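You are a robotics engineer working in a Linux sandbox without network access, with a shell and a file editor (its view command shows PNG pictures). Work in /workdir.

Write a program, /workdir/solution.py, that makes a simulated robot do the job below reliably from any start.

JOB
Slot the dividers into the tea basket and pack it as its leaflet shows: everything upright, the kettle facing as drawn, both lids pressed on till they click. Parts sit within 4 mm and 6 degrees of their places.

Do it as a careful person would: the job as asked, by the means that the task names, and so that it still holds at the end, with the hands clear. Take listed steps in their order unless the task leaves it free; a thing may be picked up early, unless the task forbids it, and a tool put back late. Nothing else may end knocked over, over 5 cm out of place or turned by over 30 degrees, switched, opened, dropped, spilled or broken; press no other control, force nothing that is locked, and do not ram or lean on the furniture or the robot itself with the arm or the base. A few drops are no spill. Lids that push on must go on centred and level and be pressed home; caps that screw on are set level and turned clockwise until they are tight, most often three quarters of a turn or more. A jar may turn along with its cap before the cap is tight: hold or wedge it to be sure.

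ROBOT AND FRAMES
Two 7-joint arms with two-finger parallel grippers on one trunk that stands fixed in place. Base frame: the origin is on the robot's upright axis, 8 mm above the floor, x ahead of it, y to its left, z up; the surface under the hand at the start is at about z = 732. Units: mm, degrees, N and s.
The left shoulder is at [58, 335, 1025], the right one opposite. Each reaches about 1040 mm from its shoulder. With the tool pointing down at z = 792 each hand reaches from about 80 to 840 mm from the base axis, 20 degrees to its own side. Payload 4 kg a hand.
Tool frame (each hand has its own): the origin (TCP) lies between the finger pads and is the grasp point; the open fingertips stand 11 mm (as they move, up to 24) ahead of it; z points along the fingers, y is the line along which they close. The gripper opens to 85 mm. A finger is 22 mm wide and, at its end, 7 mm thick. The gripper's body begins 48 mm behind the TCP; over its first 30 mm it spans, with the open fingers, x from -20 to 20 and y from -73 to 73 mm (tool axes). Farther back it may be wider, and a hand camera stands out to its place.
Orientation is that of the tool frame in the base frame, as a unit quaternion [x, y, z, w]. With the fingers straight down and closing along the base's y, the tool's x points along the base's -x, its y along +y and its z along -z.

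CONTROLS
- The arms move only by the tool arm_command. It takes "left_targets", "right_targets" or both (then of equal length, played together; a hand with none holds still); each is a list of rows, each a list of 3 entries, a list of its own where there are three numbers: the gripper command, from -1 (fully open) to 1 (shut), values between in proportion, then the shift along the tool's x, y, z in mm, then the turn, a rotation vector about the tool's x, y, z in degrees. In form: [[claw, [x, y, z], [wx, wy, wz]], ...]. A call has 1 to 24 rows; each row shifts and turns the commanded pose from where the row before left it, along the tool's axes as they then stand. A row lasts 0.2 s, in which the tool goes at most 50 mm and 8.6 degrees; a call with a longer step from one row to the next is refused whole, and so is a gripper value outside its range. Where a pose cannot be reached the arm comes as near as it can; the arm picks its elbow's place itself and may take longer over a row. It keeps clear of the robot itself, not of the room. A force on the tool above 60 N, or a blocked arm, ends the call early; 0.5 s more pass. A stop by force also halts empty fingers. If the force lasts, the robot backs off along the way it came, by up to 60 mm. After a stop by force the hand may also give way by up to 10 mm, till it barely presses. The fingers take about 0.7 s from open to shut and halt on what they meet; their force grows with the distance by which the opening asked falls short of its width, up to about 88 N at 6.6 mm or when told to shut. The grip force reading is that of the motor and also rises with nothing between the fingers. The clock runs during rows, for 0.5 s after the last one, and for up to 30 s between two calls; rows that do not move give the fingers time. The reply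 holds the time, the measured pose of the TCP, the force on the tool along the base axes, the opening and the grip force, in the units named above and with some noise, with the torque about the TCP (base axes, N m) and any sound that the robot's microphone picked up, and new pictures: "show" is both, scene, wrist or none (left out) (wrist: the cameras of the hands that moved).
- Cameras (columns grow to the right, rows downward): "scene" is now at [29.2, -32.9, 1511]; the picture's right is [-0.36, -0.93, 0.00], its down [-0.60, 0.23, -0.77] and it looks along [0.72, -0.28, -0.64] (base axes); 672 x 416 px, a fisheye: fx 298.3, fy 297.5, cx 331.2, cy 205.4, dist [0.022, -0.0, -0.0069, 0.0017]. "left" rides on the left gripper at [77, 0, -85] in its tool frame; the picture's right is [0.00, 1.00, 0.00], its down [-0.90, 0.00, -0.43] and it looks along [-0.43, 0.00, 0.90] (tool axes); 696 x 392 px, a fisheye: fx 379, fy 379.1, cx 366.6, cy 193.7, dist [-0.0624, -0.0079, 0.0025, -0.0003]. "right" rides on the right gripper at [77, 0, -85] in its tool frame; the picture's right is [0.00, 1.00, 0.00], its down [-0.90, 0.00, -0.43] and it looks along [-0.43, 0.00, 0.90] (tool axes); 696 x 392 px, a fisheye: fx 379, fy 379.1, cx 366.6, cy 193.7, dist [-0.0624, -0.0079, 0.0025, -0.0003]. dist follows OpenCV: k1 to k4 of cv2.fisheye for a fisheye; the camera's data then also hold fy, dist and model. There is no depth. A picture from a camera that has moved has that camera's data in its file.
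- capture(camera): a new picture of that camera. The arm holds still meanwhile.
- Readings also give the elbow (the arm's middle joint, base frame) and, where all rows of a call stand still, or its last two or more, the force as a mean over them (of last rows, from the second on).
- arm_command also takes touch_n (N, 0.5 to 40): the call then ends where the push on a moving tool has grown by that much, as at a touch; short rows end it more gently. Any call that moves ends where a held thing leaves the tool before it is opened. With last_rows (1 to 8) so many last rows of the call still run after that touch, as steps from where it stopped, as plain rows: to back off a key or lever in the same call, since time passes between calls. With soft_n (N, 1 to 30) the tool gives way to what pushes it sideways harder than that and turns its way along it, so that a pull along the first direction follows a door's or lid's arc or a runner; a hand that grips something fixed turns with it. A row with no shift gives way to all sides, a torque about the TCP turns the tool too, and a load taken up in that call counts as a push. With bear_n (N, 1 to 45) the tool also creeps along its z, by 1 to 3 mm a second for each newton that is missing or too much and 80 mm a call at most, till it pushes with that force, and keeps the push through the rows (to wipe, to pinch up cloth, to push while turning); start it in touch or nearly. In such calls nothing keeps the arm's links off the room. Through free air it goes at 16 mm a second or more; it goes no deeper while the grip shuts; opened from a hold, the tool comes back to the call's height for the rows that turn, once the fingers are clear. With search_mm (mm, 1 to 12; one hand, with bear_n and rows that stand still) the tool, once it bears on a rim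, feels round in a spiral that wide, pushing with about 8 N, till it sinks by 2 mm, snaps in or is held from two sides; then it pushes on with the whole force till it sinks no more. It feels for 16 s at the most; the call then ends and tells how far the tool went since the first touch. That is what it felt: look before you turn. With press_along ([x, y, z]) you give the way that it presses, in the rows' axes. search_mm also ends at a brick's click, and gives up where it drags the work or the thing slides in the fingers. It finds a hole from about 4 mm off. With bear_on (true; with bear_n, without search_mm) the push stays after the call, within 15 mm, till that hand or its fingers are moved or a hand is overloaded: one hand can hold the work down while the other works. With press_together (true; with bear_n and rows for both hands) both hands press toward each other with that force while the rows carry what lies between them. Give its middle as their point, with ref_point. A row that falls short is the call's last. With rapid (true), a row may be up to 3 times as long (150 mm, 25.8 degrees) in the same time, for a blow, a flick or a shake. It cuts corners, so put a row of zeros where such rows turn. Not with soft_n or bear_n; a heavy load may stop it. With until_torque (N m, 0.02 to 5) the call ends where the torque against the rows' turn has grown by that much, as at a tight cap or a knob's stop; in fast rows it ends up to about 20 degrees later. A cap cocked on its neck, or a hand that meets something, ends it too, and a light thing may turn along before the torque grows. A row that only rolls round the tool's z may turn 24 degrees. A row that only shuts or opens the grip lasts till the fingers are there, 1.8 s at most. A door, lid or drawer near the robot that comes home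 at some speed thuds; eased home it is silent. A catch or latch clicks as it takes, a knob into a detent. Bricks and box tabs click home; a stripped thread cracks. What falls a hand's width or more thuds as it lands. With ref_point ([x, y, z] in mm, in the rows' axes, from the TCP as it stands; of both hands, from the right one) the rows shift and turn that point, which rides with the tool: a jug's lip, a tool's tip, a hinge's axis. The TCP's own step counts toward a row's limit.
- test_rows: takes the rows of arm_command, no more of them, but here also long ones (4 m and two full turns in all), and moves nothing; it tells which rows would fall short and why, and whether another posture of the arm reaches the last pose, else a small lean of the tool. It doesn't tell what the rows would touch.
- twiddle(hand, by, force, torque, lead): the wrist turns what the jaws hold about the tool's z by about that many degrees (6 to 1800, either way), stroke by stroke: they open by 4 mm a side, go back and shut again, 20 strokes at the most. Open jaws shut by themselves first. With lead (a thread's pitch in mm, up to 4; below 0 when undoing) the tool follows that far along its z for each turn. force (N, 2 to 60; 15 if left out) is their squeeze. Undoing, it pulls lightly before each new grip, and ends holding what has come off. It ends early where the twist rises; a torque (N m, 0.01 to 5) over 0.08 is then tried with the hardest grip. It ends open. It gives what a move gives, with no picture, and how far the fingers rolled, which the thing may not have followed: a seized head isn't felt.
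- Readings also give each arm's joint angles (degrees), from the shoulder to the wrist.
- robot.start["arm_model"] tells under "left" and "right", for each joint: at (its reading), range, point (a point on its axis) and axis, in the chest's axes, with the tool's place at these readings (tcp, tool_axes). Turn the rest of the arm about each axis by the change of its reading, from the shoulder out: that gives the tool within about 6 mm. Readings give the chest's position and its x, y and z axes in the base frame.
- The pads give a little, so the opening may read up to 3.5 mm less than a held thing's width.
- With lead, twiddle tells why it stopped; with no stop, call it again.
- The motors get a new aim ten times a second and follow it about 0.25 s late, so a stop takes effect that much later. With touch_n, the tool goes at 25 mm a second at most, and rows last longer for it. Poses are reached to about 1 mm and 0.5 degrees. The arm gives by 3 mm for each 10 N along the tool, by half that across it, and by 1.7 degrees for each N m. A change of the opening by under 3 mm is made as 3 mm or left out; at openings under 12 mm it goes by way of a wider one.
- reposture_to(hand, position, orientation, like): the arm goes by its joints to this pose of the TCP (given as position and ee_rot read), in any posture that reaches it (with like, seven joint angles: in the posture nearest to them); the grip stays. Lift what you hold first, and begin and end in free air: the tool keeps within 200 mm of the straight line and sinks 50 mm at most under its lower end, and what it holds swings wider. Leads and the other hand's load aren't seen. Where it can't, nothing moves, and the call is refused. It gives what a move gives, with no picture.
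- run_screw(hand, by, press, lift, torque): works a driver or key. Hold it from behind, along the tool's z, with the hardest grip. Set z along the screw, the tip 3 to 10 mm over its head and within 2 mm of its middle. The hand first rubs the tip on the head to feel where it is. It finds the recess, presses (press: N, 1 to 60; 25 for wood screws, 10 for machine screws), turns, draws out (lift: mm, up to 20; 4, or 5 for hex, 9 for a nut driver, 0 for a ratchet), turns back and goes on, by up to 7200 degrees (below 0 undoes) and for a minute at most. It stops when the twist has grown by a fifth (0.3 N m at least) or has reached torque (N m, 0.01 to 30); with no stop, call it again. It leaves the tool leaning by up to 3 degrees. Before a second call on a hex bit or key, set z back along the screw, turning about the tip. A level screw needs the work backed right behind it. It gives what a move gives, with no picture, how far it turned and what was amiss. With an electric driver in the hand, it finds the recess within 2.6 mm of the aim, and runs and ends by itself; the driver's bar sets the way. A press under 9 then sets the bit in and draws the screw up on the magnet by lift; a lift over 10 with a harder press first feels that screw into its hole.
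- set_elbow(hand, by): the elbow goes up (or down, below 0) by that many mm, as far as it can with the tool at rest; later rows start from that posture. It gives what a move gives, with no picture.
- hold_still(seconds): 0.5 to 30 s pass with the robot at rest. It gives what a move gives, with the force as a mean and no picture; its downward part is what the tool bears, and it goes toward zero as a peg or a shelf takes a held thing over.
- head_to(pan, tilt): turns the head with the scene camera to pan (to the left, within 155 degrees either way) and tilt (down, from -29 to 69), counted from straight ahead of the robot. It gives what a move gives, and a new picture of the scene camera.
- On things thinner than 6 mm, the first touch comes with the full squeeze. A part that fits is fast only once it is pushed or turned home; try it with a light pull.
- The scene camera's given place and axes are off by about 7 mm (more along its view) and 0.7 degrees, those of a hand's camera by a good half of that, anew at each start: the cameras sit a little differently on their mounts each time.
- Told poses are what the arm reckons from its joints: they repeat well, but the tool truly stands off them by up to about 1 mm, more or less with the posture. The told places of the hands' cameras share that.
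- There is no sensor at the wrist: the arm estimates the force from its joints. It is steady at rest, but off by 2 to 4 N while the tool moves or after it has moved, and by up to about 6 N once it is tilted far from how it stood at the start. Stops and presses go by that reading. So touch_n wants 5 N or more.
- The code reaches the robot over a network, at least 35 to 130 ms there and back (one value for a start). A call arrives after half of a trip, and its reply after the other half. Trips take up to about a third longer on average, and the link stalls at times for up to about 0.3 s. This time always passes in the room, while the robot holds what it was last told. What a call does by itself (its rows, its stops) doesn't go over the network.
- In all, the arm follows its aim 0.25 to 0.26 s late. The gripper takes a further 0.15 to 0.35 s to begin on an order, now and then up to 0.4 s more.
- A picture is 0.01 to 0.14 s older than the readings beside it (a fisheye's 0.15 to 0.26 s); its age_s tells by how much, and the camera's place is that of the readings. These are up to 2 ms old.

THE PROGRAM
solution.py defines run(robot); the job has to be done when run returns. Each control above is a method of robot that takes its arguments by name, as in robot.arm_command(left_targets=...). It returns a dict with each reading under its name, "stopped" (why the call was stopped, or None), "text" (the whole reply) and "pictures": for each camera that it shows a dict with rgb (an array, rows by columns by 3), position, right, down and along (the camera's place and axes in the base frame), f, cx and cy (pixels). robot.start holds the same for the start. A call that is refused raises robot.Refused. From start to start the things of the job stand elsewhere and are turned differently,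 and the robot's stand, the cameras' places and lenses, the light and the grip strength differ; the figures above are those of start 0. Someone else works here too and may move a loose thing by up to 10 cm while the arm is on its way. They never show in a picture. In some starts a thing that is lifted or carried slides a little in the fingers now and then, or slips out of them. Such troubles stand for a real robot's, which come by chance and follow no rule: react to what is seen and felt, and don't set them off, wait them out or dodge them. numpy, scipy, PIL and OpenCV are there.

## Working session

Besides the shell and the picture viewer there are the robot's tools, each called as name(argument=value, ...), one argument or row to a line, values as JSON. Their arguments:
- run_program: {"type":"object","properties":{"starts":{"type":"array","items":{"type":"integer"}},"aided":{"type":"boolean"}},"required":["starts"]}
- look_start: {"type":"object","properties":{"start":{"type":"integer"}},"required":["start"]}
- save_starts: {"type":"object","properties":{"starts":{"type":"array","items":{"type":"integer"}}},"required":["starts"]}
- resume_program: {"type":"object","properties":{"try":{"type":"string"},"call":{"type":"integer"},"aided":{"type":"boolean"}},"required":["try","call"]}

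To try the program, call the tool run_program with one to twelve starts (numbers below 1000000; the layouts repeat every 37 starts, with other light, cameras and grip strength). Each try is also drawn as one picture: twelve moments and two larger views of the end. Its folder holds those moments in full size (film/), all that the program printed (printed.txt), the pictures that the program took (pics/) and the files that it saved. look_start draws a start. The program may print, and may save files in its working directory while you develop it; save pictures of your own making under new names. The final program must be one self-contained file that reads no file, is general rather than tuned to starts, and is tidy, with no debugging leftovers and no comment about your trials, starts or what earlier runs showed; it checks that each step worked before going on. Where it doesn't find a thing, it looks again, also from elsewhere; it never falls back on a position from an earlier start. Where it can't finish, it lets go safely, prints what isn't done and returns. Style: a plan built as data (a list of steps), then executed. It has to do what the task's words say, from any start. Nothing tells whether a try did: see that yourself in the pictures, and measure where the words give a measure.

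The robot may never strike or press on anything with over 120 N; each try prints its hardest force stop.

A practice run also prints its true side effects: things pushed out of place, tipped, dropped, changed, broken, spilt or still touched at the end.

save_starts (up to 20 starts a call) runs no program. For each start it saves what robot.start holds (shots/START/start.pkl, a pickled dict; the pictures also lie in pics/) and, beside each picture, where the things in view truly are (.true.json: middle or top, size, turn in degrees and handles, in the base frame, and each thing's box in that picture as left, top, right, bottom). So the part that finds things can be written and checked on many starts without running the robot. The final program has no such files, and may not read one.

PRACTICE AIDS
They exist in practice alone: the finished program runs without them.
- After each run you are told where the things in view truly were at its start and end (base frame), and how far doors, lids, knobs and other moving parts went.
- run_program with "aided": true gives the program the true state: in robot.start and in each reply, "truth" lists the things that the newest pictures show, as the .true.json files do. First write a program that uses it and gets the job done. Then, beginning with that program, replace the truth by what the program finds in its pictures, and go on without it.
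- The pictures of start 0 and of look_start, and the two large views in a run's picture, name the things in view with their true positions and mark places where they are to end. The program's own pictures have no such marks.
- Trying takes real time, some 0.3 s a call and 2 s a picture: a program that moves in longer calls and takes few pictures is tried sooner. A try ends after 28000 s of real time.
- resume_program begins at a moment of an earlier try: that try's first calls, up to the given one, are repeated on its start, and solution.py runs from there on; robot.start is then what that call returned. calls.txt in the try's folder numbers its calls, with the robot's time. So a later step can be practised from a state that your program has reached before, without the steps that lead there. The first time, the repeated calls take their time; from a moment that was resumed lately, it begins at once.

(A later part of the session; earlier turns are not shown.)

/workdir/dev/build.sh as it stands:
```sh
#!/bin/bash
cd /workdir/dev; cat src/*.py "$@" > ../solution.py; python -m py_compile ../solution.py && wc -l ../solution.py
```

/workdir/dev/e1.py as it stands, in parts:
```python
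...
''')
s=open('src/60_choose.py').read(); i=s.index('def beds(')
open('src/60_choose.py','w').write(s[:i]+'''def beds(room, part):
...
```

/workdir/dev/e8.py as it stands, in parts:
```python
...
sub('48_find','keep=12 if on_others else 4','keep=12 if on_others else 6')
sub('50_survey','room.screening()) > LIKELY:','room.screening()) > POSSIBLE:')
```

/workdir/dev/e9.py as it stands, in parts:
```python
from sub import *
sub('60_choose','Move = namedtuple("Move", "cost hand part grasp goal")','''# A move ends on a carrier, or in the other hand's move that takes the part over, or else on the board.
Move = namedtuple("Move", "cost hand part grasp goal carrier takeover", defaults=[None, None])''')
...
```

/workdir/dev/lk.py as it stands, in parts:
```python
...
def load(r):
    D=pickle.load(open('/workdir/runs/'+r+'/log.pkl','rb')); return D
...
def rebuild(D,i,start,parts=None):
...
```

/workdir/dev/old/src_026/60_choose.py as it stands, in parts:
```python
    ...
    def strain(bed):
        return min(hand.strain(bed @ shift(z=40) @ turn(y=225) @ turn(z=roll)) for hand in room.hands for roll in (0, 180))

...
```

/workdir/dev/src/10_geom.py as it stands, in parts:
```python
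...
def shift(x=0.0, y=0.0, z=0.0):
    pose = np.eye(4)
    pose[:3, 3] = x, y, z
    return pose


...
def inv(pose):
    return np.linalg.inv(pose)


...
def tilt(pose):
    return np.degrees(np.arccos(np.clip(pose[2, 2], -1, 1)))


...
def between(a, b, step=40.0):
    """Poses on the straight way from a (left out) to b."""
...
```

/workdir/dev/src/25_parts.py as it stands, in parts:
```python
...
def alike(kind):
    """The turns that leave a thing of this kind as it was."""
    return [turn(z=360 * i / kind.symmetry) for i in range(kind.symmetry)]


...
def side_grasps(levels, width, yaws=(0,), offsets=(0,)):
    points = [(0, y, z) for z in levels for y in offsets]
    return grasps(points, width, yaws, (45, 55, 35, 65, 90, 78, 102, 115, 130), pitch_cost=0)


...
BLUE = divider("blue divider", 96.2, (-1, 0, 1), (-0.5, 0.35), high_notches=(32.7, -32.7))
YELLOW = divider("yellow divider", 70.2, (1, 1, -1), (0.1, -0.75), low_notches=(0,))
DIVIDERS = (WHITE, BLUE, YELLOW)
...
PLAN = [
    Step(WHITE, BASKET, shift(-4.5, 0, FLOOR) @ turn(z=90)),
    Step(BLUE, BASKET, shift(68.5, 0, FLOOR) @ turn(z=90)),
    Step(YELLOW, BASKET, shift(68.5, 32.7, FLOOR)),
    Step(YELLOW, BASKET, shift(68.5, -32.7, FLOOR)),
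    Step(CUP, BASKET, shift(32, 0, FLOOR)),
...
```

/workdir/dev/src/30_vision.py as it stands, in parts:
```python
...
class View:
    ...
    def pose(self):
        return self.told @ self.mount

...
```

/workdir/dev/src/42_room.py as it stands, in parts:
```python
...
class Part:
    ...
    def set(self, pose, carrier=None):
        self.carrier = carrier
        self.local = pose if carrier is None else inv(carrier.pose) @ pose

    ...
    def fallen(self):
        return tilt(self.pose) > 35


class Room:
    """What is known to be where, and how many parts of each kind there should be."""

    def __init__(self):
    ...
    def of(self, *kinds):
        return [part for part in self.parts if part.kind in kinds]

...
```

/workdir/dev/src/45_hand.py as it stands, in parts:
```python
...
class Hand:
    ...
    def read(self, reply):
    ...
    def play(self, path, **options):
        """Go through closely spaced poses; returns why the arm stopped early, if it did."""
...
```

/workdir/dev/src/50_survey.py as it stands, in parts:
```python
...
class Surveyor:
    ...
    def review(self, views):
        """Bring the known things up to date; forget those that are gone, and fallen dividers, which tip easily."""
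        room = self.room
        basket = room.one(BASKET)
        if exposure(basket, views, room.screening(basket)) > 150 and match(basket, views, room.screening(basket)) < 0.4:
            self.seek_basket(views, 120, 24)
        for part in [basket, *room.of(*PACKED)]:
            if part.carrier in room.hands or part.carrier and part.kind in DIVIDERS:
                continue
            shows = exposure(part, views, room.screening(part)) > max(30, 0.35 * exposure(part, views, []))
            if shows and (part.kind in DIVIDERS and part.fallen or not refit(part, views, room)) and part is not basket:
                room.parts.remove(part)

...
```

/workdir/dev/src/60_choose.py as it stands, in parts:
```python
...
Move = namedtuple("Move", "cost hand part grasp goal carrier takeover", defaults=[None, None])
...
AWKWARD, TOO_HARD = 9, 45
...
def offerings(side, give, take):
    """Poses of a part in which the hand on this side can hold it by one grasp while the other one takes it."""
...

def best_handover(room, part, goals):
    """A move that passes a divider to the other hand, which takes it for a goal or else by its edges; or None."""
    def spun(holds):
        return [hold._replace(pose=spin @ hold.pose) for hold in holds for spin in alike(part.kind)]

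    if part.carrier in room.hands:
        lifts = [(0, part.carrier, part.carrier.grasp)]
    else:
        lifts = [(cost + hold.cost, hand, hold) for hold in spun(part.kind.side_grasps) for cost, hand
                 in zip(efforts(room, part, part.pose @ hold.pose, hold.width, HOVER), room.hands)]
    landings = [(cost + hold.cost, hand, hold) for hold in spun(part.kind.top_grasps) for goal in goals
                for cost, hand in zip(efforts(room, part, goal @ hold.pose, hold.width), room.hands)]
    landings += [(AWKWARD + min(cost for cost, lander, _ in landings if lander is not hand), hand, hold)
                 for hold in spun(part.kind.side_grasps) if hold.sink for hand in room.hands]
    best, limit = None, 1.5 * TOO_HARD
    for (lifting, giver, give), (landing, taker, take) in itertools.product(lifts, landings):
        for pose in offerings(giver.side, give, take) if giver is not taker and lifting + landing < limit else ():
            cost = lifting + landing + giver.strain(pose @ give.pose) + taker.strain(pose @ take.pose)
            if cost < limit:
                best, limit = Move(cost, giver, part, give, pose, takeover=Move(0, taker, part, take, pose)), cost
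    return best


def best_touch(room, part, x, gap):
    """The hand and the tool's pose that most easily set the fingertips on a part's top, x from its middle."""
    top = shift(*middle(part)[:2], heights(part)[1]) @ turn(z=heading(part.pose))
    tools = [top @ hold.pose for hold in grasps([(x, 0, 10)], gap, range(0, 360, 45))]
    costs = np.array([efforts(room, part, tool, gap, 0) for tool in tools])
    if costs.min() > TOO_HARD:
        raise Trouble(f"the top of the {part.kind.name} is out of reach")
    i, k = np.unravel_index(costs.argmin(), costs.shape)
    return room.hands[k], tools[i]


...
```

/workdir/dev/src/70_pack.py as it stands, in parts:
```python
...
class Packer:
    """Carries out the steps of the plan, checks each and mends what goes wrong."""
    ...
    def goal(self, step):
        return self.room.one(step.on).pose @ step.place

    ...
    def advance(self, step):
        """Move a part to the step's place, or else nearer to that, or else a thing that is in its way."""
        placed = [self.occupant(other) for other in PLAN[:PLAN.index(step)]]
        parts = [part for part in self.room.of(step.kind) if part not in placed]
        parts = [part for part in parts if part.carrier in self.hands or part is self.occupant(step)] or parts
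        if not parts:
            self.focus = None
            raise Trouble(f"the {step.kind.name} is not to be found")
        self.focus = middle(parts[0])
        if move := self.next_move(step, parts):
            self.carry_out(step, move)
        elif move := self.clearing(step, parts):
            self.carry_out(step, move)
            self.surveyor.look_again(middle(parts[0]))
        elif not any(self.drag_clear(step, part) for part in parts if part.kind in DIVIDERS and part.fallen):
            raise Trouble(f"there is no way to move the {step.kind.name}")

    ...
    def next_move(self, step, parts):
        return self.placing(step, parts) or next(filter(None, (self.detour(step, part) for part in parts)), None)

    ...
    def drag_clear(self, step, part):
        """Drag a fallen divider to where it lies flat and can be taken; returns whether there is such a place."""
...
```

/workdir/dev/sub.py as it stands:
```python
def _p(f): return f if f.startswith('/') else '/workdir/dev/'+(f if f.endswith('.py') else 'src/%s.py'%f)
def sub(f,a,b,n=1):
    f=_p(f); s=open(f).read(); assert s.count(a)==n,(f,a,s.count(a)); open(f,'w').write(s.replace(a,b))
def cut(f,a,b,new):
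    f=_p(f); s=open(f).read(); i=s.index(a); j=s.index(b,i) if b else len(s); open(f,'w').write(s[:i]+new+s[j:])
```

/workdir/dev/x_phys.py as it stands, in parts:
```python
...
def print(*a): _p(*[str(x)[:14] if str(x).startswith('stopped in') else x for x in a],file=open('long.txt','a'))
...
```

```bash
cd /workdir/dev; cat > t.py <<'E'
from sub import sub
sub('70_pack','hand.play(between(hand.pose, way @ hand.pose, 3), bear_n=10)','hand.play([*[hand.pose] * 6, *between(hand.pose, way @ hand.pose, 3)], bear_n=10)')
sub('70_pack','ATTEMPTS = 10','ATTEMPTS = 14')
E
python t.py; OMP_NUM_THREADS=1 python mkres.py 034_start9 84 1; ./build.sh x_run.py x_res.py; grep -o "'[a-z]* divider'" x_res.py
```

```text
2250 ../solution.py
'blue divider'
'yellow divider'
'yellow divider'
```

resume_program(
  try="034_start9",
  call=83,
  aided=true,
)

```text
start 9: the program ran to its end; ended at 341 s after 115 calls; force stops 0; side effects: none; picture: runs/040_start9/film.png
truly, at the start (base frame, mm): purple tea basket middle [574.0, -15.0, 787.0], turned -81.0 degrees; short yellow divider middle [473.0, 402.0, 786.0], turned 9.0 degrees; notched blue divider middle [479.0, 368.0, 786.0], turned 9.0 degrees; short yellow divider middle [484.0, 335.0, 786.0], turned 9.0 degrees; plain white divider middle [489.0, 301.0, 786.0], turned 9.0 degrees; small travel kettle middle [560.0, 228.0, 819.0], turned -81.0 degrees; small tea glass middle [686.0, -241.0, 801.0], turned 99.0 degrees; small fluted cup middle [587.0, -256.0, 791.0], turned 99.0 degrees; small tea glass middle [694.0, -398.0, 801.0], turned -75.0 degrees; small fluted cup middle [691.0, -320.0, 791.0], turned 25.0 degrees; square sugar tub middle [375.0, -166.0, 783.0], turned -132.0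 degrees; blue tissue pack middle [549.0, -373.0, 798.0], turned 36.0 degrees; black kettle lid middle [348.0, 203.0, 774.0], turned 103.0 degrees; pink tub lid middle [445.0, -410.0, 765.0], turned 135.0 degrees; divider stand middle [481.0, 352.0, 767.0], turned -81.0 degrees; wooden packing board middle [538.0, -6.0, 753.0], turned -81.0 degrees
truly, at the end (base frame, mm): purple tea basket middle [574.0, -15.0, 787.0], turned -81.0 degrees; short yellow divider middle [473.0, 402.0, 786.0], turned 9.0 degrees; notched blue divider middle [479.0, 369.0, 786.0], turned 9.0 degrees; short yellow divider middle [483.0, 337.0, 786.0], turned 9.0 degrees; plain white divider middle [573.0, -11.0, 784.0], turned 9.0 degrees; small travel kettle middle [560.0, 228.0, 819.0], turned -81.0 degrees; small tea glass middle [686.0, -241.0, 801.0], turned 99.0 degrees; small fluted cup middle [587.0, -256.0, 791.0], turned 99.0 degrees; small tea glass middle [694.0, -398.0, 801.0], turned -75.0 degrees; small fluted cup middle [691.0, -320.0, 791.0], turned 25.0 degrees; square sugar tub middle [375.0, -166.0, 783.0], turned -132.0 degrees; blue tissue pack middle [549.0, -373.0, 798.0], turned 36.0 degrees; black kettle lid middle [348.0, 203.0, 774.0], turned 103.0 degrees; pink tub lid middle [445.0, -410.0, 765.0], turned 135.0 degrees; divider stand middle [481.0, 352.0, 767.0], turned -81.0 degrees; chrome thumb nut middle [542.0, 500.0, 757.0], turned 97.0 degrees
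Not done: blue divider, yellow divider, yellow divider, cup, cup, sugar tub, pink lid, tissue pack, glass, glass, kettle, kettle lid.
calls 115 t306 c50 handover 1
```

```bash
cd /workdir/dev; cp -r src old/src_040; cat x_drop.py; OMP_NUM_THREADS=1 timeout 500 python sim.py 1 4 | cut -c1-200; ./build.sh x_run.py x_drop.py
```

```text
_PDROP={'divider':0.8,'other':0.7}; _dropped=set(); _rng=[None]
_pick=Packer.pick
def _pick2(self,move):
    had=move.hand.load; _pick(self,move); hand,part=move.hand,move.part
    if _rng[0] is None: _rng[0]=np.random.default_rng(int(abs(hand.pose[0,3]*1000)))
    rng=_rng[0]; key=len(self.undone(PLAN))
    if had or key in _dropped: return
    _dropped.add(key)
    if rng.random()>_PDROP['divider' if part.kind in DIVIDERS else 'other']: return
    k=0; goal=shift(z=70)@move.goal@inv(part.local)
    if k: hand.play(list(hand.arm.forward(hand.way_to(goal))[0][:k]))
    hand.slide(shift(*rng.normal(0,2,2))@hand.pose@turn(y=rng.normal(0,2)))
    c=hand.claw; _log('DROP',part.kind.name,k,_ps(part.pose)); _SHORT.append('c%d DROP %s'%(_CALLS[0],part.kind.name[:8])); hand.set_gap(hand.gap+(12 if hand.gap<12 else 5)); hand.claw=c; hand.rest(2)
    raise Trouble('dropped')
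Packer.pick=_pick2
1 t12 rows1350 rep10 
4 t12 rows1361 rep3 
2253 ../solution.py
```

```bash
cd /workdir/dev; sed -i "s/_PDROP={[^}]*}/_PDROP={'divider':0.55,'other':0.3}/" x_drop.py; ./build.sh x_run.py x_drop.py
```

```text
2253 ../solution.py
```

run_program(
  starts=[3,10,14,23,31,36],
  aided=true,
)

```text
start 3: the program ran to its end; ended at 1396 s after 972 calls; force stops 0; side effects: none; picture: runs/041_start3/film.png
truly, at the start (base frame, mm): purple tea basket middle [597.0, -20.0, 781.0], turned -99.0 degrees; short yellow divider middle [622.0, 421.0, 781.0], turned -11.0 degrees; notched blue divider middle [616.0, 388.0, 781.0], turned -11.0 degrees; short yellow divider middle [609.0, 354.0, 781.0], turned -11.0 degrees; plain white divider middle [602.0, 321.0, 781.0], turned -11.0 degrees; small travel kettle middle [644.0, 228.0, 814.0], turned -101.0 degrees; small tea glass middle [609.0, -266.0, 795.0], turned -44.0 degrees; small fluted cup middle [516.0, -293.0, 786.0], turned -114.0 degrees; small tea glass middle [662.0, -371.0, 780.0], turned 126.0 degrees; small fluted cup middle [460.0, -404.0, 786.0], turned -112.0 degrees; square sugar tub middle [363.0, -255.0, 783.0], turned 50.0 degrees; blue tissue pack middle [305.0, -82.0, 757.0], turned -99.0 degrees; black kettle lid middle [404.0, 45.0, 769.0], turned 19.0 degrees; pink tub lid middle [309.0, -335.0, 758.0], turned -150.0 degrees; wooden packing board middle [541.0, 16.0, 748.0], turned -101.0 degrees; tea basket leaflet middle [843.0, -229.0, 876.0], turned -108.0 degrees
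truly, at the end (base frame, mm): purple tea basket middle [597.0, -18.0, 781.0], turned -99.0 degrees; short yellow divider middle [620.0, -91.0, 779.0], turned 81.0 degrees; notched blue divider middle [587.0, -86.0, 779.0], turned 171.0 degrees; short yellow divider middle [555.0, -80.0, 779.0], turned -99.0 degrees; plain white divider middle [598.0, -14.0, 779.0], turned -9.0 degrees; small travel kettle middle [607.0, 53.0, 818.0], turned -98.0 degrees; small tea glass middle [658.0, -60.0, 799.0], turned -69.0 degrees; small fluted cup middle [593.0, -49.0, 790.0], turned -113.0 degrees; small tea glass middle [646.0, -131.0, 799.0], turned 103.0 degrees; small fluted cup middle [581.0, -122.0, 790.0], turned -95.0 degrees; square sugar tub middle [526.0, -38.0, 787.0], turned 81.0 degrees; blue tissue pack middle [517.0, -112.0, 797.0], turned 81.0 degrees; black kettle lid middle [623.0, 51.0, 886.0], turned 21.0 degrees; pink tub lid middle [526.0, -38.0, 816.0], turned 173.0 degrees; divider stand middle [613.0, 377.0, 762.0], turned -101.0 degrees
Setback: dropped.
Setback: dropped.
Setback: dropped.
Setback: dropped.
The basket is packed.
calls 972 t1711 c130 DROP white di; c178 handover; c318 DROP yellow d; c428 DROP cup; c738 DROP glass 9

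start 10: the program ran to its end; ended at 1423 s after 1030 calls; force stops 0; side effects: none; picture: runs/041_start10/film.png
truly, at the start (base frame, mm): purple tea basket middle [649.0, -15.0, 782.0], turned -83.0 degrees; short yellow divider middle [566.0, 406.0, 782.0], turned 7.0 degrees; notched blue divider middle [570.0, 372.0, 782.0], turned 7.0 degrees; short yellow divider middle [574.0, 339.0, 782.0], turned 7.0 degrees; plain white divider middle [577.0, 305.0, 782.0], turned 7.0 degrees; small travel kettle middle [646.0, 229.0, 814.0], turned -83.0 degrees; small tea glass middle [794.0, -226.0, 796.0], turned 170.0 degrees; small fluted cup middle [705.0, -230.0, 787.0], turned -67.0 degrees; small tea glass middle [732.0, -512.0, 768.0], turned -170.0 degrees; small fluted cup middle [751.0, -327.0, 787.0], turned 4.0 degrees; square sugar tub middle [454.0, -7.0, 784.0], turned 159.0 degrees; blue tissue pack middle [439.0, -387.0, 758.0], turned -89.0 degrees; black kettle lid middle [445.0, 135.0, 770.0], turned -171.0 degrees; pink tub lid middle [593.0, -394.0, 760.0], turned 119.0 degrees; divider stand middle [572.0, 355.0, 763.0], turned -83.0 degrees; wooden packing board middle [613.0, -4.0, 749.0], turned -83.0 degrees
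truly, at the end (base frame, mm): purple tea basket middle [648.0, -13.0, 782.0], turned -83.0 degrees; short yellow divider middle [689.0, -78.0, 780.0], turned 96.0 degrees; notched blue divider middle [656.0, -81.0, 780.0], turned -173.0 degrees; short yellow divider middle [623.0, -84.0, 780.0], turned 96.0 degrees; plain white divider middle [647.0, -9.0, 780.0], turned -173.0 degrees; small travel kettle middle [639.0, 60.0, 818.0], turned -83.0 degrees; small tea glass middle [716.0, -38.0, 800.0], turned 168.0 degrees; small fluted cup middle [651.0, -45.0, 791.0], turned -68.0 degrees; small tea glass middle [725.0, -109.0, 800.0], turned 127.0 degrees; small fluted cup middle [659.0, -116.0, 791.0], turned 0.0 degrees; square sugar tub middle [586.0, -52.0, 788.0], turned -173.0 degrees; blue tissue pack middle [595.0, -124.0, 798.0], turned 96.0 degrees; black kettle lid middle [654.0, 62.0, 887.0], turned -173.0 degrees; pink tub lid middle [586.0, -52.0, 817.0], turned 97.0 degrees; divider stand middle [571.0, 362.0, 763.0], turned -84.0 degrees; chrome thumb nut middle [621.0, 498.0, 753.0], turned 97.0 degrees
solution.py:589: RuntimeWarning: divide by zero encountered in divide
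  offset = steps[1:-1] + 0.375 * np.clip((after - before) / (2 * here - before - after + 1e-6), -1, 1)
Setback: dropped.
Setback: the cup is not where it was.
Setback: dropped.
Setback: dropped.
Setback: dropped.
Setback: the kettle lid has slipped out.
The basket is packed.
calls 1030 t1740 c103 DROP white di; c154 handover; c326 the cup is not where it was; c510 DROP tissue p; c703 DROP glass; c930 DROP kettle l; c957 the kettle lid has slipped out 11

start 14: the program ran to its end; ended at 1792 s after 1210 calls; force stops 0; side effects: none; picture: runs/041_start14/film.png
truly, at the start (base frame, mm): purple tea basket middle [623.0, 52.0, 769.0], turned -89.0 degrees; short yellow divider middle [582.0, 479.0, 769.0], turned 1.0 degrees; notched blue divider middle [582.0, 445.0, 769.0], turned 1.0 degrees; short yellow divider middle [583.0, 411.0, 769.0], turned 1.0 degrees; plain white divider middle [583.0, 377.0, 769.0], turned 1.0 degrees; small travel kettle middle [643.0, 295.0, 801.0], turned -89.0 degrees; small tea glass middle [682.0, -211.0, 783.0], turned 178.0 degrees; small fluted cup middle [601.0, -189.0, 774.0], turned 91.0 degrees; small tea glass middle [702.0, -292.0, 783.0], turned 91.0 degrees; small fluted cup middle [693.0, -441.0, 757.0], turned -173.0 degrees; square sugar tub middle [447.0, -10.0, 771.0], turned -145.0 degrees; blue tissue pack middle [369.0, 116.0, 745.0], turned -81.0 degrees; black kettle lid middle [417.0, 380.0, 756.0], turned -177.0 degrees; pink tub lid middle [417.0, -275.0, 743.0], turned 167.0 degrees; wooden packing board middle [587.0, 66.0, 736.0], turned -89.0 degrees; divider stand middle [582.0, 428.0, 750.0], turned -89.0 degrees
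truly, at the end (base frame, mm): purple tea basket middle [623.0, 54.0, 769.0], turned -89.0 degrees; short yellow divider middle [657.0, -15.0, 767.0], turned 91.0 degrees; notched blue divider middle [625.0, -15.0, 767.0], turned -179.0 degrees; short yellow divider middle [592.0, -15.0, 767.0], turned -89.0 degrees; plain white divider middle [623.0, 58.0, 767.0], turned -179.0 degrees; small travel kettle middle [621.0, 126.0, 805.0], turned -89.0 degrees; small tea glass middle [690.0, 23.0, 787.0], turned -123.0 degrees; small fluted cup middle [623.0, 22.0, 778.0], turned 92.0 degrees; small tea glass middle [691.0, -51.0, 787.0], turned -121.0 degrees; small fluted cup middle [625.0, -51.0, 778.0], turned -179.0 degrees; square sugar tub middle [559.0, 21.0, 775.0], turned 180.0 degrees; blue tissue pack middle [560.0, -52.0, 785.0], turned -89.0 degrees; black kettle lid middle [636.0, 127.0, 874.0], turned -118.0 degrees; pink tub lid middle [559.0, 21.0, 804.0], turned -180.0 degrees; divider stand middle [583.0, 426.0, 750.0], turned -90.0 degrees
Setback: dropped.
Setback: dropped.
Setback: dropped.
Setback: dropped.
Setback: dropped.
Setback: dropped.
The basket is packed.
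calls 1210 t2050 c141 DROP white di; c217 DROP blue div; c331 handover; c357 handover; c459 DROP yellow d; c570 DROP cup; c784 DROP pink lid; c1026 DROP glass 14

start 23: the program ran to its end; ended at 1530 s after 1057 calls; force stops 0; side effects: none; picture: runs/041_start23/film.png
truly, at the start (base frame, mm): purple tea basket middle [563.0, 7.0, 787.0], turned -100.0 degrees; short yellow divider middle [605.0, 435.0, 786.0], turned -10.0 degrees; notched blue divider middle [599.0, 401.0, 786.0], turned -10.0 degrees; short yellow divider middle [593.0, 368.0, 786.0], turned -10.0 degrees; plain white divider middle [587.0, 334.0, 786.0], turned -10.0 degrees; small travel kettle middle [630.0, 242.0, 819.0], turned -100.0 degrees; small tea glass middle [577.0, -286.0, 801.0], turned 100.0 degrees; small fluted cup middle [495.0, -224.0, 791.0], turned 80.0 degrees; small tea glass middle [604.0, -507.0, 773.0], turned 2.0 degrees; small fluted cup middle [463.0, -385.0, 791.0], turned 137.0 degrees; square sugar tub middle [247.0, -306.0, 772.0], turned 66.0 degrees; blue tissue pack middle [416.0, -258.0, 798.0], turned 175.0 degrees; black kettle lid middle [479.0, 281.0, 774.0], turned 159.0 degrees; pink tub lid middle [326.0, -231.0, 765.0], turned -93.0 degrees; wooden packing board middle [531.0, 28.0, 753.0], turned -100.0 degrees; divider stand middle [596.0, 385.0, 767.0], turned -100.0 degrees
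truly, at the end (base frame, mm): purple tea basket middle [565.0, 9.0, 787.0], turned -100.0 degrees; short yellow divider middle [521.0, -53.0, 784.0], turned 80.0 degrees; notched blue divider middle [553.0, -59.0, 784.0], turned -10.0 degrees; short yellow divider middle [585.0, -64.0, 784.0], turned 80.0 degrees; plain white divider middle [566.0, 13.0, 784.0], turned -10.0 degrees; small travel kettle middle [577.0, 82.0, 823.0], turned -100.0 degrees; small tea glass middle [623.0, -34.0, 805.0], turned 100.0 degrees; small fluted cup middle [547.0, -94.0, 795.0], turned 154.0 degrees; small tea glass middle [612.0, -105.0, 805.0], turned 44.0 degrees; small fluted cup middle [560.0, -22.0, 795.0], turned 137.0 degrees; square sugar tub middle [495.0, -11.0, 792.0], turned 171.0 degrees; blue tissue pack middle [482.0, -82.0, 802.0], turned -100.0 degrees; black kettle lid middle [592.0, 79.0, 892.0], turned 161.0 degrees; pink tub lid middle [495.0, -11.0, 821.0], turned -99.0 degrees; divider stand middle [596.0, 390.0, 767.0], turned -100.0 degrees
Setback: dropped.
Setback: dropped.
Setback: dropped.
Setback: dropped.
Setback: the fingers missed the yellow divider.
The basket is packed.
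calls 1057 t1870 c115 DROP white di; c192 DROP blue div; c240 handover; c310 DROP yellow d; c395 DROP yellow d; c441 the fingers missed the yellow divider; c495 handover 11

start 31: the program ran to its end; ended at 2027 s after 1020 calls; force stops 0; side effects: tea notched on the floor; picture: runs/041_start31/film.png
truly, at the start (base frame, mm): purple tea basket middle [672.0, 33.0, 782.0], turned -77.0 degrees; short yellow divider middle [521.0, 429.0, 782.0], turned 13.0 degrees; notched blue divider middle [528.0, 396.0, 782.0], turned 13.0 degrees; short yellow divider middle [536.0, 363.0, 782.0], turned 13.0 degrees; plain white divider middle [543.0, 330.0, 782.0], turned 13.0 degrees; small travel kettle middle [620.0, 262.0, 814.0], turned -77.0 degrees; small tea glass middle [799.0, -164.0, 796.0], turned -106.0 degrees; small fluted cup middle [820.0, -275.0, 787.0], turned -120.0 degrees; small tea glass middle [842.0, -439.0, 768.0], turned 13.0 degrees; small fluted cup middle [733.0, -474.0, 770.0], turned 4.0 degrees; square sugar tub middle [493.0, -254.0, 779.0], turned -62.0 degrees; blue tissue pack middle [654.0, -264.0, 794.0], turned -37.0 degrees; black kettle lid middle [429.0, 189.0, 770.0], turned -126.0 degrees; pink tub lid middle [566.0, -430.0, 757.0], turned 20.0 degrees; divider stand middle [532.0, 380.0, 763.0], turned -77.0 degrees; wooden packing board middle [613.0, 27.0, 749.0], turned -77.0 degrees
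truly, at the end (base frame, mm): purple tea basket middle [673.0, 34.0, 782.0], turned -77.0 degrees; short yellow divider middle [515.0, 444.0, 782.0], turned 14.0 degrees; notched blue divider middle [424.0, -400.0, 5.0], turned 126.0 degrees; short yellow divider middle [533.0, 376.0, 782.0], turned 14.0 degrees; plain white divider middle [671.0, 38.0, 780.0], turned -167.0 degrees; small travel kettle middle [463.0, 75.0, 814.0], turned -77.0 degrees; small tea glass middle [799.0, -164.0, 796.0], turned -106.0 degrees; small fluted cup middle [820.0, -275.0, 787.0], turned -120.0 degrees; small tea glass middle [842.0, -439.0, 768.0], turned 13.0 degrees; small fluted cup middle [733.0, -474.0, 770.0], turned 4.0 degrees; square sugar tub middle [493.0, -254.0, 779.0], turned -62.0 degrees; blue tissue pack middle [654.0, -264.0, 794.0], turned -37.0 degrees; black kettle lid middle [429.0, 189.0, 770.0], turned -126.0 degrees; pink tub lid middle [566.0, -430.0, 757.0], turned 20.0 degrees; divider stand middle [528.0, 394.0, 763.0], turned -76.0 degrees
Setback: dropped.
Setback: dropped.
Setback: the blue divider is not where it was.
Setback: the blue divider is not to be found.
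Setback: the blue divider is not to be found.
Setback: the blue divider is not to be found.
Setback: the blue divider is not to be found.
Setback: the blue divider is not to be found.
Setback: the blue divider is not to be found.
Setback: the blue divider is not to be found.
Setback: the blue divider is not to be found.
Setback: the blue divider is not to be found.
Setback: the blue divider is not to be found.
Setback: the blue divider is not to be found.
Stopped: the blue divider is not to be found.
Not done: blue divider, yellow divider, yellow divider, cup, cup, sugar tub, pink lid, tissue pack, glass, glass, kettle, kettle lid.
calls 1020 t2794 c127 DROP white di; c237 handover; c302 DROP blue div; c351 handover; c387 the blue divider is not where it was; c405 everywhere; c460 the blue divider is not to be found; c466 everywhere; c519 the blue divider is not to be found; c525 everywhere; c574 the blue divider is not to be found; c580 everywhere; c624 the blue divider is not to be found; c630 everywhere 29

start 36: the program ran to its end; ended at 1380 s after 1025 calls; force stops 0; side effects: none; picture: runs/041_start36/film.png
truly, at the start (base frame, mm): purple tea basket middle [721.0, -5.0, 773.0], turned -92.0 degrees; short yellow divider middle [703.0, 424.0, 772.0], turned -2.0 degrees; notched blue divider middle [701.0, 390.0, 772.0], turned -2.0 degrees; short yellow divider middle [700.0, 356.0, 772.0], turned -2.0 degrees; plain white divider middle [699.0, 322.0, 772.0], turned -2.0 degrees; small travel kettle middle [754.0, 237.0, 805.0], turned -92.0 degrees; small tea glass middle [765.0, -277.0, 787.0], turned 80.0 degrees; small fluted cup middle [687.0, -244.0, 778.0], turned 88.0 degrees; small tea glass middle [795.0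, -416.0, 787.0], turned -140.0 degrees; small fluted cup middle [712.0, -357.0, 778.0], turned 83.0 degrees; square sugar tub middle [552.0, 34.0, 774.0], turned -152.0 degrees; blue tissue pack middle [530.0, -275.0, 784.0], turned 50.0 degrees; black kettle lid middle [594.0, 260.0, 760.0], turned 2.0 degrees; pink tub lid middle [519.0, -388.0, 750.0], turned -94.0 degrees; divider stand middle [701.0, 373.0, 753.0], turned -92.0 degrees; wooden packing board middle [687.0, 11.0, 739.0], turned -92.0 degrees
truly, at the end (base frame, mm): purple tea basket middle [722.0, -4.0, 773.0], turned -92.0 degrees; short yellow divider middle [687.0, -71.0, 770.0], turned -92.0 degrees; notched blue divider middle [719.0, -72.0, 770.0], turned -2.0 degrees; short yellow divider middle [752.0, -73.0, 770.0], turned -92.0 degrees; plain white divider middle [722.0, 0.0, 770.0], turned -2.0 degrees; small travel kettle middle [724.0, 69.0, 809.0], turned -92.0 degrees; small tea glass middle [782.0, -111.0, 791.0], turned 178.0 degrees; small fluted cup middle [722.0, -36.0, 782.0], turned 148.0 degrees; small tea glass middle [787.0, -38.0, 791.0], turned -108.0 degrees; small fluted cup middle [719.0, -109.0, 782.0], turned 72.0 degrees; square sugar tub middle [656.0, -32.0, 778.0], turned -91.0 degrees; blue tissue pack middle [653.0, -106.0, 788.0], turned 88.0 degrees; black kettle lid middle [740.0, 69.0, 878.0], turned 50.0 degrees; pink tub lid middle [656.0, -32.0, 807.0], turned -1.0 degrees
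Setback: dropped.
Setback: dropped.
Setback: dropped.
Setback: the pink lid is not where it was.
Setback: dropped.
Setback: dropped.
Setback: dropped.
Setback: dropped.
The basket is packed.
calls 1025 t1613 c161 DROP yellow d; c269 DROP yellow d; c420 DROP sugar tu; c485 the pink lid is not where it was; c608 DROP glass; c682 DROP glass; c843 DROP kettle; c913 DROP kettle l 15
```

```bash
cd /workdir; grep -v "refit \(glass\|cup\|pink\|sugar\|tissue\|kettle\|yellow\)" runs/041_start31/long.txt | awk '{c=substr($1,2)+0} c>=302 && c<=410' | cut -c1-170; sed -n 575,595p solution.py
```

```text
c302 DROP blue divider 0 (522.1 411.2 818.0 y13.9 t0.6)
c304 TROUBLE advance dropped
c304 RECOVER
c324    refit basket [56, 57, 58] True m0.67 d1.1/0.1 
c324    seek blue divider 3 0.25 0.00 0.22
c324    seek blue divider 10260 0.80 0.80 0.80 0.80 0.80 0.56 0.56 0.44 0.44 0.80 0.39 0.39
c335    seek blue divider 1 0.80
c335   add blue divider (525.7 412.4 770.6 y14.2 t57.3)
c335   examine blue divider 0.80 (525.5 412.8 769.6 y14.2 t57.4) True 61
c335 STEP blue divider t771
c335  pick left cost 17.0 (525.7 412.4 770.6 y14.2 t57.3) tool (441.8 359.5 790.5 y168.3 t118.0) -> (582.1 23.1 966.8 y-0.0 t135.0)
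c341    refit blue divider [62] True m0.60 d3.3/0.7 
c350    gap 2.9 grip 65
c351 HANDOVER
c353  pick right cost 0.0 (518.5 -32.5 911.0 y-158.0 t52.2) tool (537.8 -23.2 953.1 y22.0 t134.9) -> (537.9 -23.1 953.2 y22.2 t135.0)
c360    refit blue divider [64] True m0.62 d3.7/0.8 (-65.1 0.5 82.0 y-179.6 t149.9)
c372    gap 43.7 grip 70
c377 STEP blue divider t843
c382    touch blue divider right -1.8
c385    ! None thud, thud
c387    refit blue divider [66] False m0.09 d0.0/0.0 
c387 TROUBLE advance the blue divider is not where it was
c387 RECOVER
c405    seek blue divider 3 0.00 0.00 0.00
c405    seek blue divider 10260 0.21 0.00
c405    seek blue divider 430 0.00 0.00 0.00 0.00 0.00 0.00
c405    seek blue divider 2520 0.00 0.00 0.00 0.00 0.00 0.00
c405    seek blue divider 2640 0.00 0.00 0.00 0.00 0.00 0.00
c405 EVERYWHERE ['blue divider']
        change = nx * dx + ny * dy
        across = np.sqrt(dot(change, change)) + 1e-6
        aligned = (across ** 2 / (dot(dx, dx) + dot(dy, dy) + 1e-6)) ** 4
        tinted = np.clip(1 - 5 * dot(change, tints) / across, 0.3, 1)
        return across, np.clip((across - 1.5 * self.grain) / (across + 2.5 * self.grain), 0, 1) * aligned * tinted

    def peaks(self, edges, reach, count=5):
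        """Offsets and strengths of the picture's edges across each sample."""
        steps = np.arange(-np.ceil(reach) - 1, np.ceil(reach) + 1.1, 0.75)
        line = edges.pixels[:, None] + steps[:, None] * edges.normals[:, None]
        across, strength = self.contrast(*(sample(slope, line) for slope in self.slopes),
                                         *edges.normals.T.astype(np.float32)[..., None, None], edges.tints[:, None])
        before, here, after = across[:, :-2], across[:, 1:-1], across[:, 2:]
        strength = strength[:, 1:-1] * ((here > before) & (here >= after) & self.covers(line[:, 1:-1], 2))
        offset = steps[1:-1] + 0.375 * np.clip((after - before) / (2 * here - before - after + 1e-6), -1, 1)
        best = np.argsort(-strength + 1e-3 * np.abs(offset), 1)[:, :count]
        return np.take_along_axis(offset, best, 1), np.take_along_axis(strength, best, 1)

    def response(self, tint):
        """For 16 normals, half-size maps of clean edges nearby that suit the tint."""
        if tint not in self.responses:
```

```bash
cd /workdir/dev; cat > t.py <<'E'
from lk import *
D=load('041_start31'); room,h=rebuild(D,65,31)
P=Packer.__new__(Packer); P.room=room; P.hands=room.hands
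for K,st in ((BLUE,PLAN[1]),(YELLOW,PLAN[2])):
  p=room.of(K)[0]
  for h in room.hands:
    for hd in K.side_grasps[:8]:
      out=[]
      for s in alike(K):
        g=hd._replace(pose=s@hd.pose@shift(z=5)); h.grasp=g; p.set(h.pose@inv(g.pose),h)
        m=best_handover(room,p,[P.goal(st)])
        n=[sum(bool(offerings(h.side,g,t._replace(pose=s2@t.pose))) for t in T for s2 in alike(K)) for T in (K.top_grasps,K.side_grasps[:8])]
        out.append((n,m and round(m.cost,1)))
      print(K.name,h.name,hd.pose[:3,3].round(),out)
  p.set(shift(z=-1000))
E
OMP_NUM_THREADS=1 python t.py | sed 's/np.float64//g'
```

```text
blue divider left [35. 23. 22.] [([12, 0], (4.2)), ([12, 0], None)]
blue divider left [35. 23. 22.] [([12, 0], (3.0)), ([12, 0], None)]
blue divider left [-35.  23.  22.] [([12, 0], None), ([12, 0], (4.2))]
blue divider left [-35.  23.  22.] [([12, 0], None), ([12, 0], (3.4))]
blue divider left [84. 23. 22.] [([19, 0], (4.6)), ([19, 0], (5.2))]
blue divider left [84. 23. 22.] [([19, 0], (3.0)), ([19, 0], (4.8))]
blue divider left [-84.  23.  22.] [([19, 0], (6.7)), ([19, 0], (4.0))]
blue divider left [-84.  23.  22.] [([19, 0], (4.2)), ([19, 0], (3.4))]
blue divider right [35. 23. 22.] [([12, 0], (1.9)), ([12, 0], None)]
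blue divider right [35. 23. 22.] [([12, 0], (2.6)), ([12, 0], None)]
blue divider right [-35.  23.  22.] [([12, 0], None), ([12, 0], (2.7))]
blue divider right [-35.  23.  22.] [([12, 0], None), ([12, 0], (4.1))]
blue divider right [84. 23. 22.] [([19, 0], (1.9)), ([19, 0], (4.8))]
blue divider right [84. 23. 22.] [([19, 0], (2.5)), ([19, 0], (7.0))]
blue divider right [-84.  23.  22.] [([19, 0], (5.3)), ([19, 0], (2.6))]
blue divider right [-84.  23.  22.] [([19, 0], (5.8)), ([19, 0], (4.2))]
yellow divider left [35. 23. 22.] [([9, 0], None), ([9, 0], (15.6))]
yellow divider left [35. 23. 22.] [([9, 0], None), ([9, 0], (13.4))]
yellow divider left [-35.  23.  22.] [([9, 0], (14.9)), ([9, 0], None)]
yellow divider left [-35.  23.  22.] [([9, 0], (14.9)), ([9, 0], None)]
yellow divider left [58. 23. 22.] [([16, 0], None), ([16, 0], (12.9))]
yellow divider left [58. 23. 22.] [([16, 0], None), ([16, 0], (10.7))]
yellow divider left [-58.  23.  22.] [([16, 0], (12.2)), ([16, 0], None)]
yellow divider left [-58.  23.  22.] [([16, 0], (12.2)), ([16, 0], None)]
yellow divider right [35. 23. 22.] [([9, 0], (4.6)), ([9, 0], None)]
yellow divider right [35. 23. 22.] [([9, 0], (4.8)), ([9, 0], None)]
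yellow divider right [-35.  23.  22.] [([9, 0], None), ([9, 0], (5.5))]
yellow divider right [-35.  23.  22.] [([9, 0], None), ([9, 0], (8.0))]
yellow divider right [58. 23. 22.] [([16, 0], (4.6)), ([16, 0], None)]
yellow divider right [58. 23. 22.] [([16, 0], (4.8)), ([16, 0], None)]
yellow divider right [-58.  23.  22.] [([16, 0], None), ([16, 0], (5.5))]
yellow divider right [-58.  23.  22.] [([16, 0], None), ([16, 0], (8.0))]
```

```bash
cd /workdir/dev; cat > t.py <<'E'
from sub import sub
sub('70_pack','''        elif not any(self.drag_clear(step, part) for part in parts if part.kind in DIVIDERS and part.fallen):
''','''        elif not any(self.drag_clear(step, part) for part in parts if part.is_fallen_divider):
''')
sub('50_survey','(part.kind in DIVIDERS and part.fallen or not refit','(part.is_fallen_divider or not refit')
sub('42_room','''        return tilt(self.pose) > 35
''','''        return tilt(self.pose) > 35

    @property
    def is_fallen_divider(self):
        return self.kind in DIVIDERS and self.fallen and self.carrier is None
''')
sub('60_choose','''def best_handover(room, part, goals):''','''def best_passing(part, lifts, landings):
    """The easiest hand-over from one of the lifts to one of the landings, each a (cost, hand, grasp); or None."""
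    best, limit = None, 1.5 * TOO_HARD
    for (lifting, giver, give), (landing, taker, take) in itertools.product(lifts, landings):
        for pose in offerings(giver.side, give, take) if giver is not taker and lifting + landing < limit else ():
            cost = lifting + landing + giver.strain(pose @ give.pose) + taker.strain(pose @ take.pose)
            if cost < limit:
                best, limit = Move(cost, giver, part, give, pose, takeover=Move(0, taker, part, take, pose)), cost
    return best


def best_handover(room, part, goals):''')
s=open('src/60_choose.py').read()
a=s.index('    landings += [(AWKWARD'); b=s.index('\n\ndef best_touch')
s=s[:a]+'''    move = best_passing(part, lifts, landings)
    if move or min(cost for cost, _, _ in lifts) == np.inf:
        return move
    relays = [best_passing(part, [(0, hand, hold)], landings)
              for hold in spun(part.kind.side_grasps) if hold.sink for hand in room.hands]
    return best_passing(part, lifts, [(relay.cost, relay.hand, relay.grasp) for relay in relays if relay])
'''+s[b:]
open('src/60_choose.py','w').write(s)
sub('30_vision','/ (2 * here - before - after + 1e-6), -1, 1)','/ np.maximum(2 * here - before - after, 1e-6), -1, 1)')
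E
python t.py; cat > t.py <<'E'
from lk import *
for run,start,idx,K,st in (('041_start31',31,62,BLUE,PLAN[1]),):
    D=load(run); room,h=rebuild(D,idx,start)
    P=Packer.__new__(Packer); P.room=room; P.hands=room.hands; p=room.of(K)[0]
    for _ in range(3):
        t=time.time(); m=P.next_move(st,[p]); print(m and (round(m.cost,1),m.hand.name,m.grasp.width,m.takeover and m.takeover.grasp.width),time.time()-t)
        if not m or not m.takeover: break
        k=m.takeover; g=k.grasp._replace(pose=k.grasp.pose@shift(z=.8*k.grasp.sink)); k.hand.grasp=g; p.set(k.hand.pose@inv(g.pose),k.hand)
E
OMP_NUM_THREADS=1 python t.py; for s in 10 36 23; do grep -B6 -A1 "TROUBLE" ../runs/041_start$s/long.txt | grep -B6 "not where\|slipped\|missed" | cut -c1-160; done
```

```text
(np.float64(25.1), 'left', 3, 3) 0.604485273361206
(np.float64(8.3), 'right', 3, None) 0.022534608840942383
c314    down basket [0.2 0.8 0.4] F [ 2. -2.  5.]
c319    refit basket [55] True m0.75 d0.1/0.1 
c319    refit yellow divider [55] True m0.79 d0.3/0.2 (68.5 -33.0 4.0 y179.8 t0.0)
c319 STEP cup t720
c319  pick right cost 3.1 (704.6 -231.4 754.6 y-84.7 t0.0) tool (704.6 -231.4 826.8 y-39.7 t180.0) -> (651.8 -45.7 830.8 y-83.5 t180.0)
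c326    refit cup [56] False m0.01 d0.0/0.0 
c326 TROUBLE grip the cup is not where it was
--
c932 TROUBLE advance dropped
c932 RECOVER
c951    refit basket [156, 157, 158] True m0.68 d0.7/0.1 
c951    refit kettle [156, 157, 158] True m0.48 d1.1/0.3 (-73.0 15.7 4.0 y0.0 t0.0)
c951    refit shut sugar tub [156, 157, 158] True m0.52 d0.7/0.1 (32.0 -65.8 4.0 y89.8 t0.0)
c951 STEP kettle lid t1653
c957 TROUBLE lower the kettle lid has slipped out
c473    down basket [0.8 0.1 0.7] F [ 0. -0.  3.]
c478    refit basket [76] True m0.86 d0.5/0.0 
c478    refit sugar tub [76] True m0.66 d0.7/0.2 (32.2 -66.3 4.0 y90.2 t0.0)
c478 STEP pink lid t823
c478  pick right cost 5.6 (518.7 -387.3 744.7 y-4.3 t0.0) tool (518.7 -387.3 769.7 y-4.3 t180.0) -> (654.9 -33.1 826.1 y-1.9 t180.0)
c485    refit pink lid [77] False m0.15 d0.0/0.0 
c485 TROUBLE grip the pink lid is not where it was
c424   add yellow divider (599.3 423.6 777.8 y3.8 t90.8)
c424   examine yellow divider 0.94 (599.3 423.5 777.6 y3.8 t91.0) True 70
c424 STEP yellow divider t902
c424  pick left cost 7.1 (599.3 423.6 777.8 y3.8 t90.8) tool (565.8 399.1 800.6 y3.8 t179.2) -> (527.4 16.8 959.5 y-0.0 t135.0)
c429    refit yellow divider [71] True m0.81 d0.4/0.0 
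c438    slide stop [-0.6  0.4  3.5] [ 0.  0. -2.]
c441 TROUBLE grip the fingers missed the yellow divider
```

```bash
cd /workdir/dev; sed -i "s/_PDROP={[^}]*}/_PDROP={'divider':0.6,'other':0.3}/" x_drop.py; printf '\n\n_work=Packer.work\nPacker.work=lambda s,plan:_work(s,plan[:4])\n' > x_four.py; ./build.sh x_run.py x_drop.py x_four.py; awk 'length>120' src/*.py
```

```text
2269 ../solution.py
```

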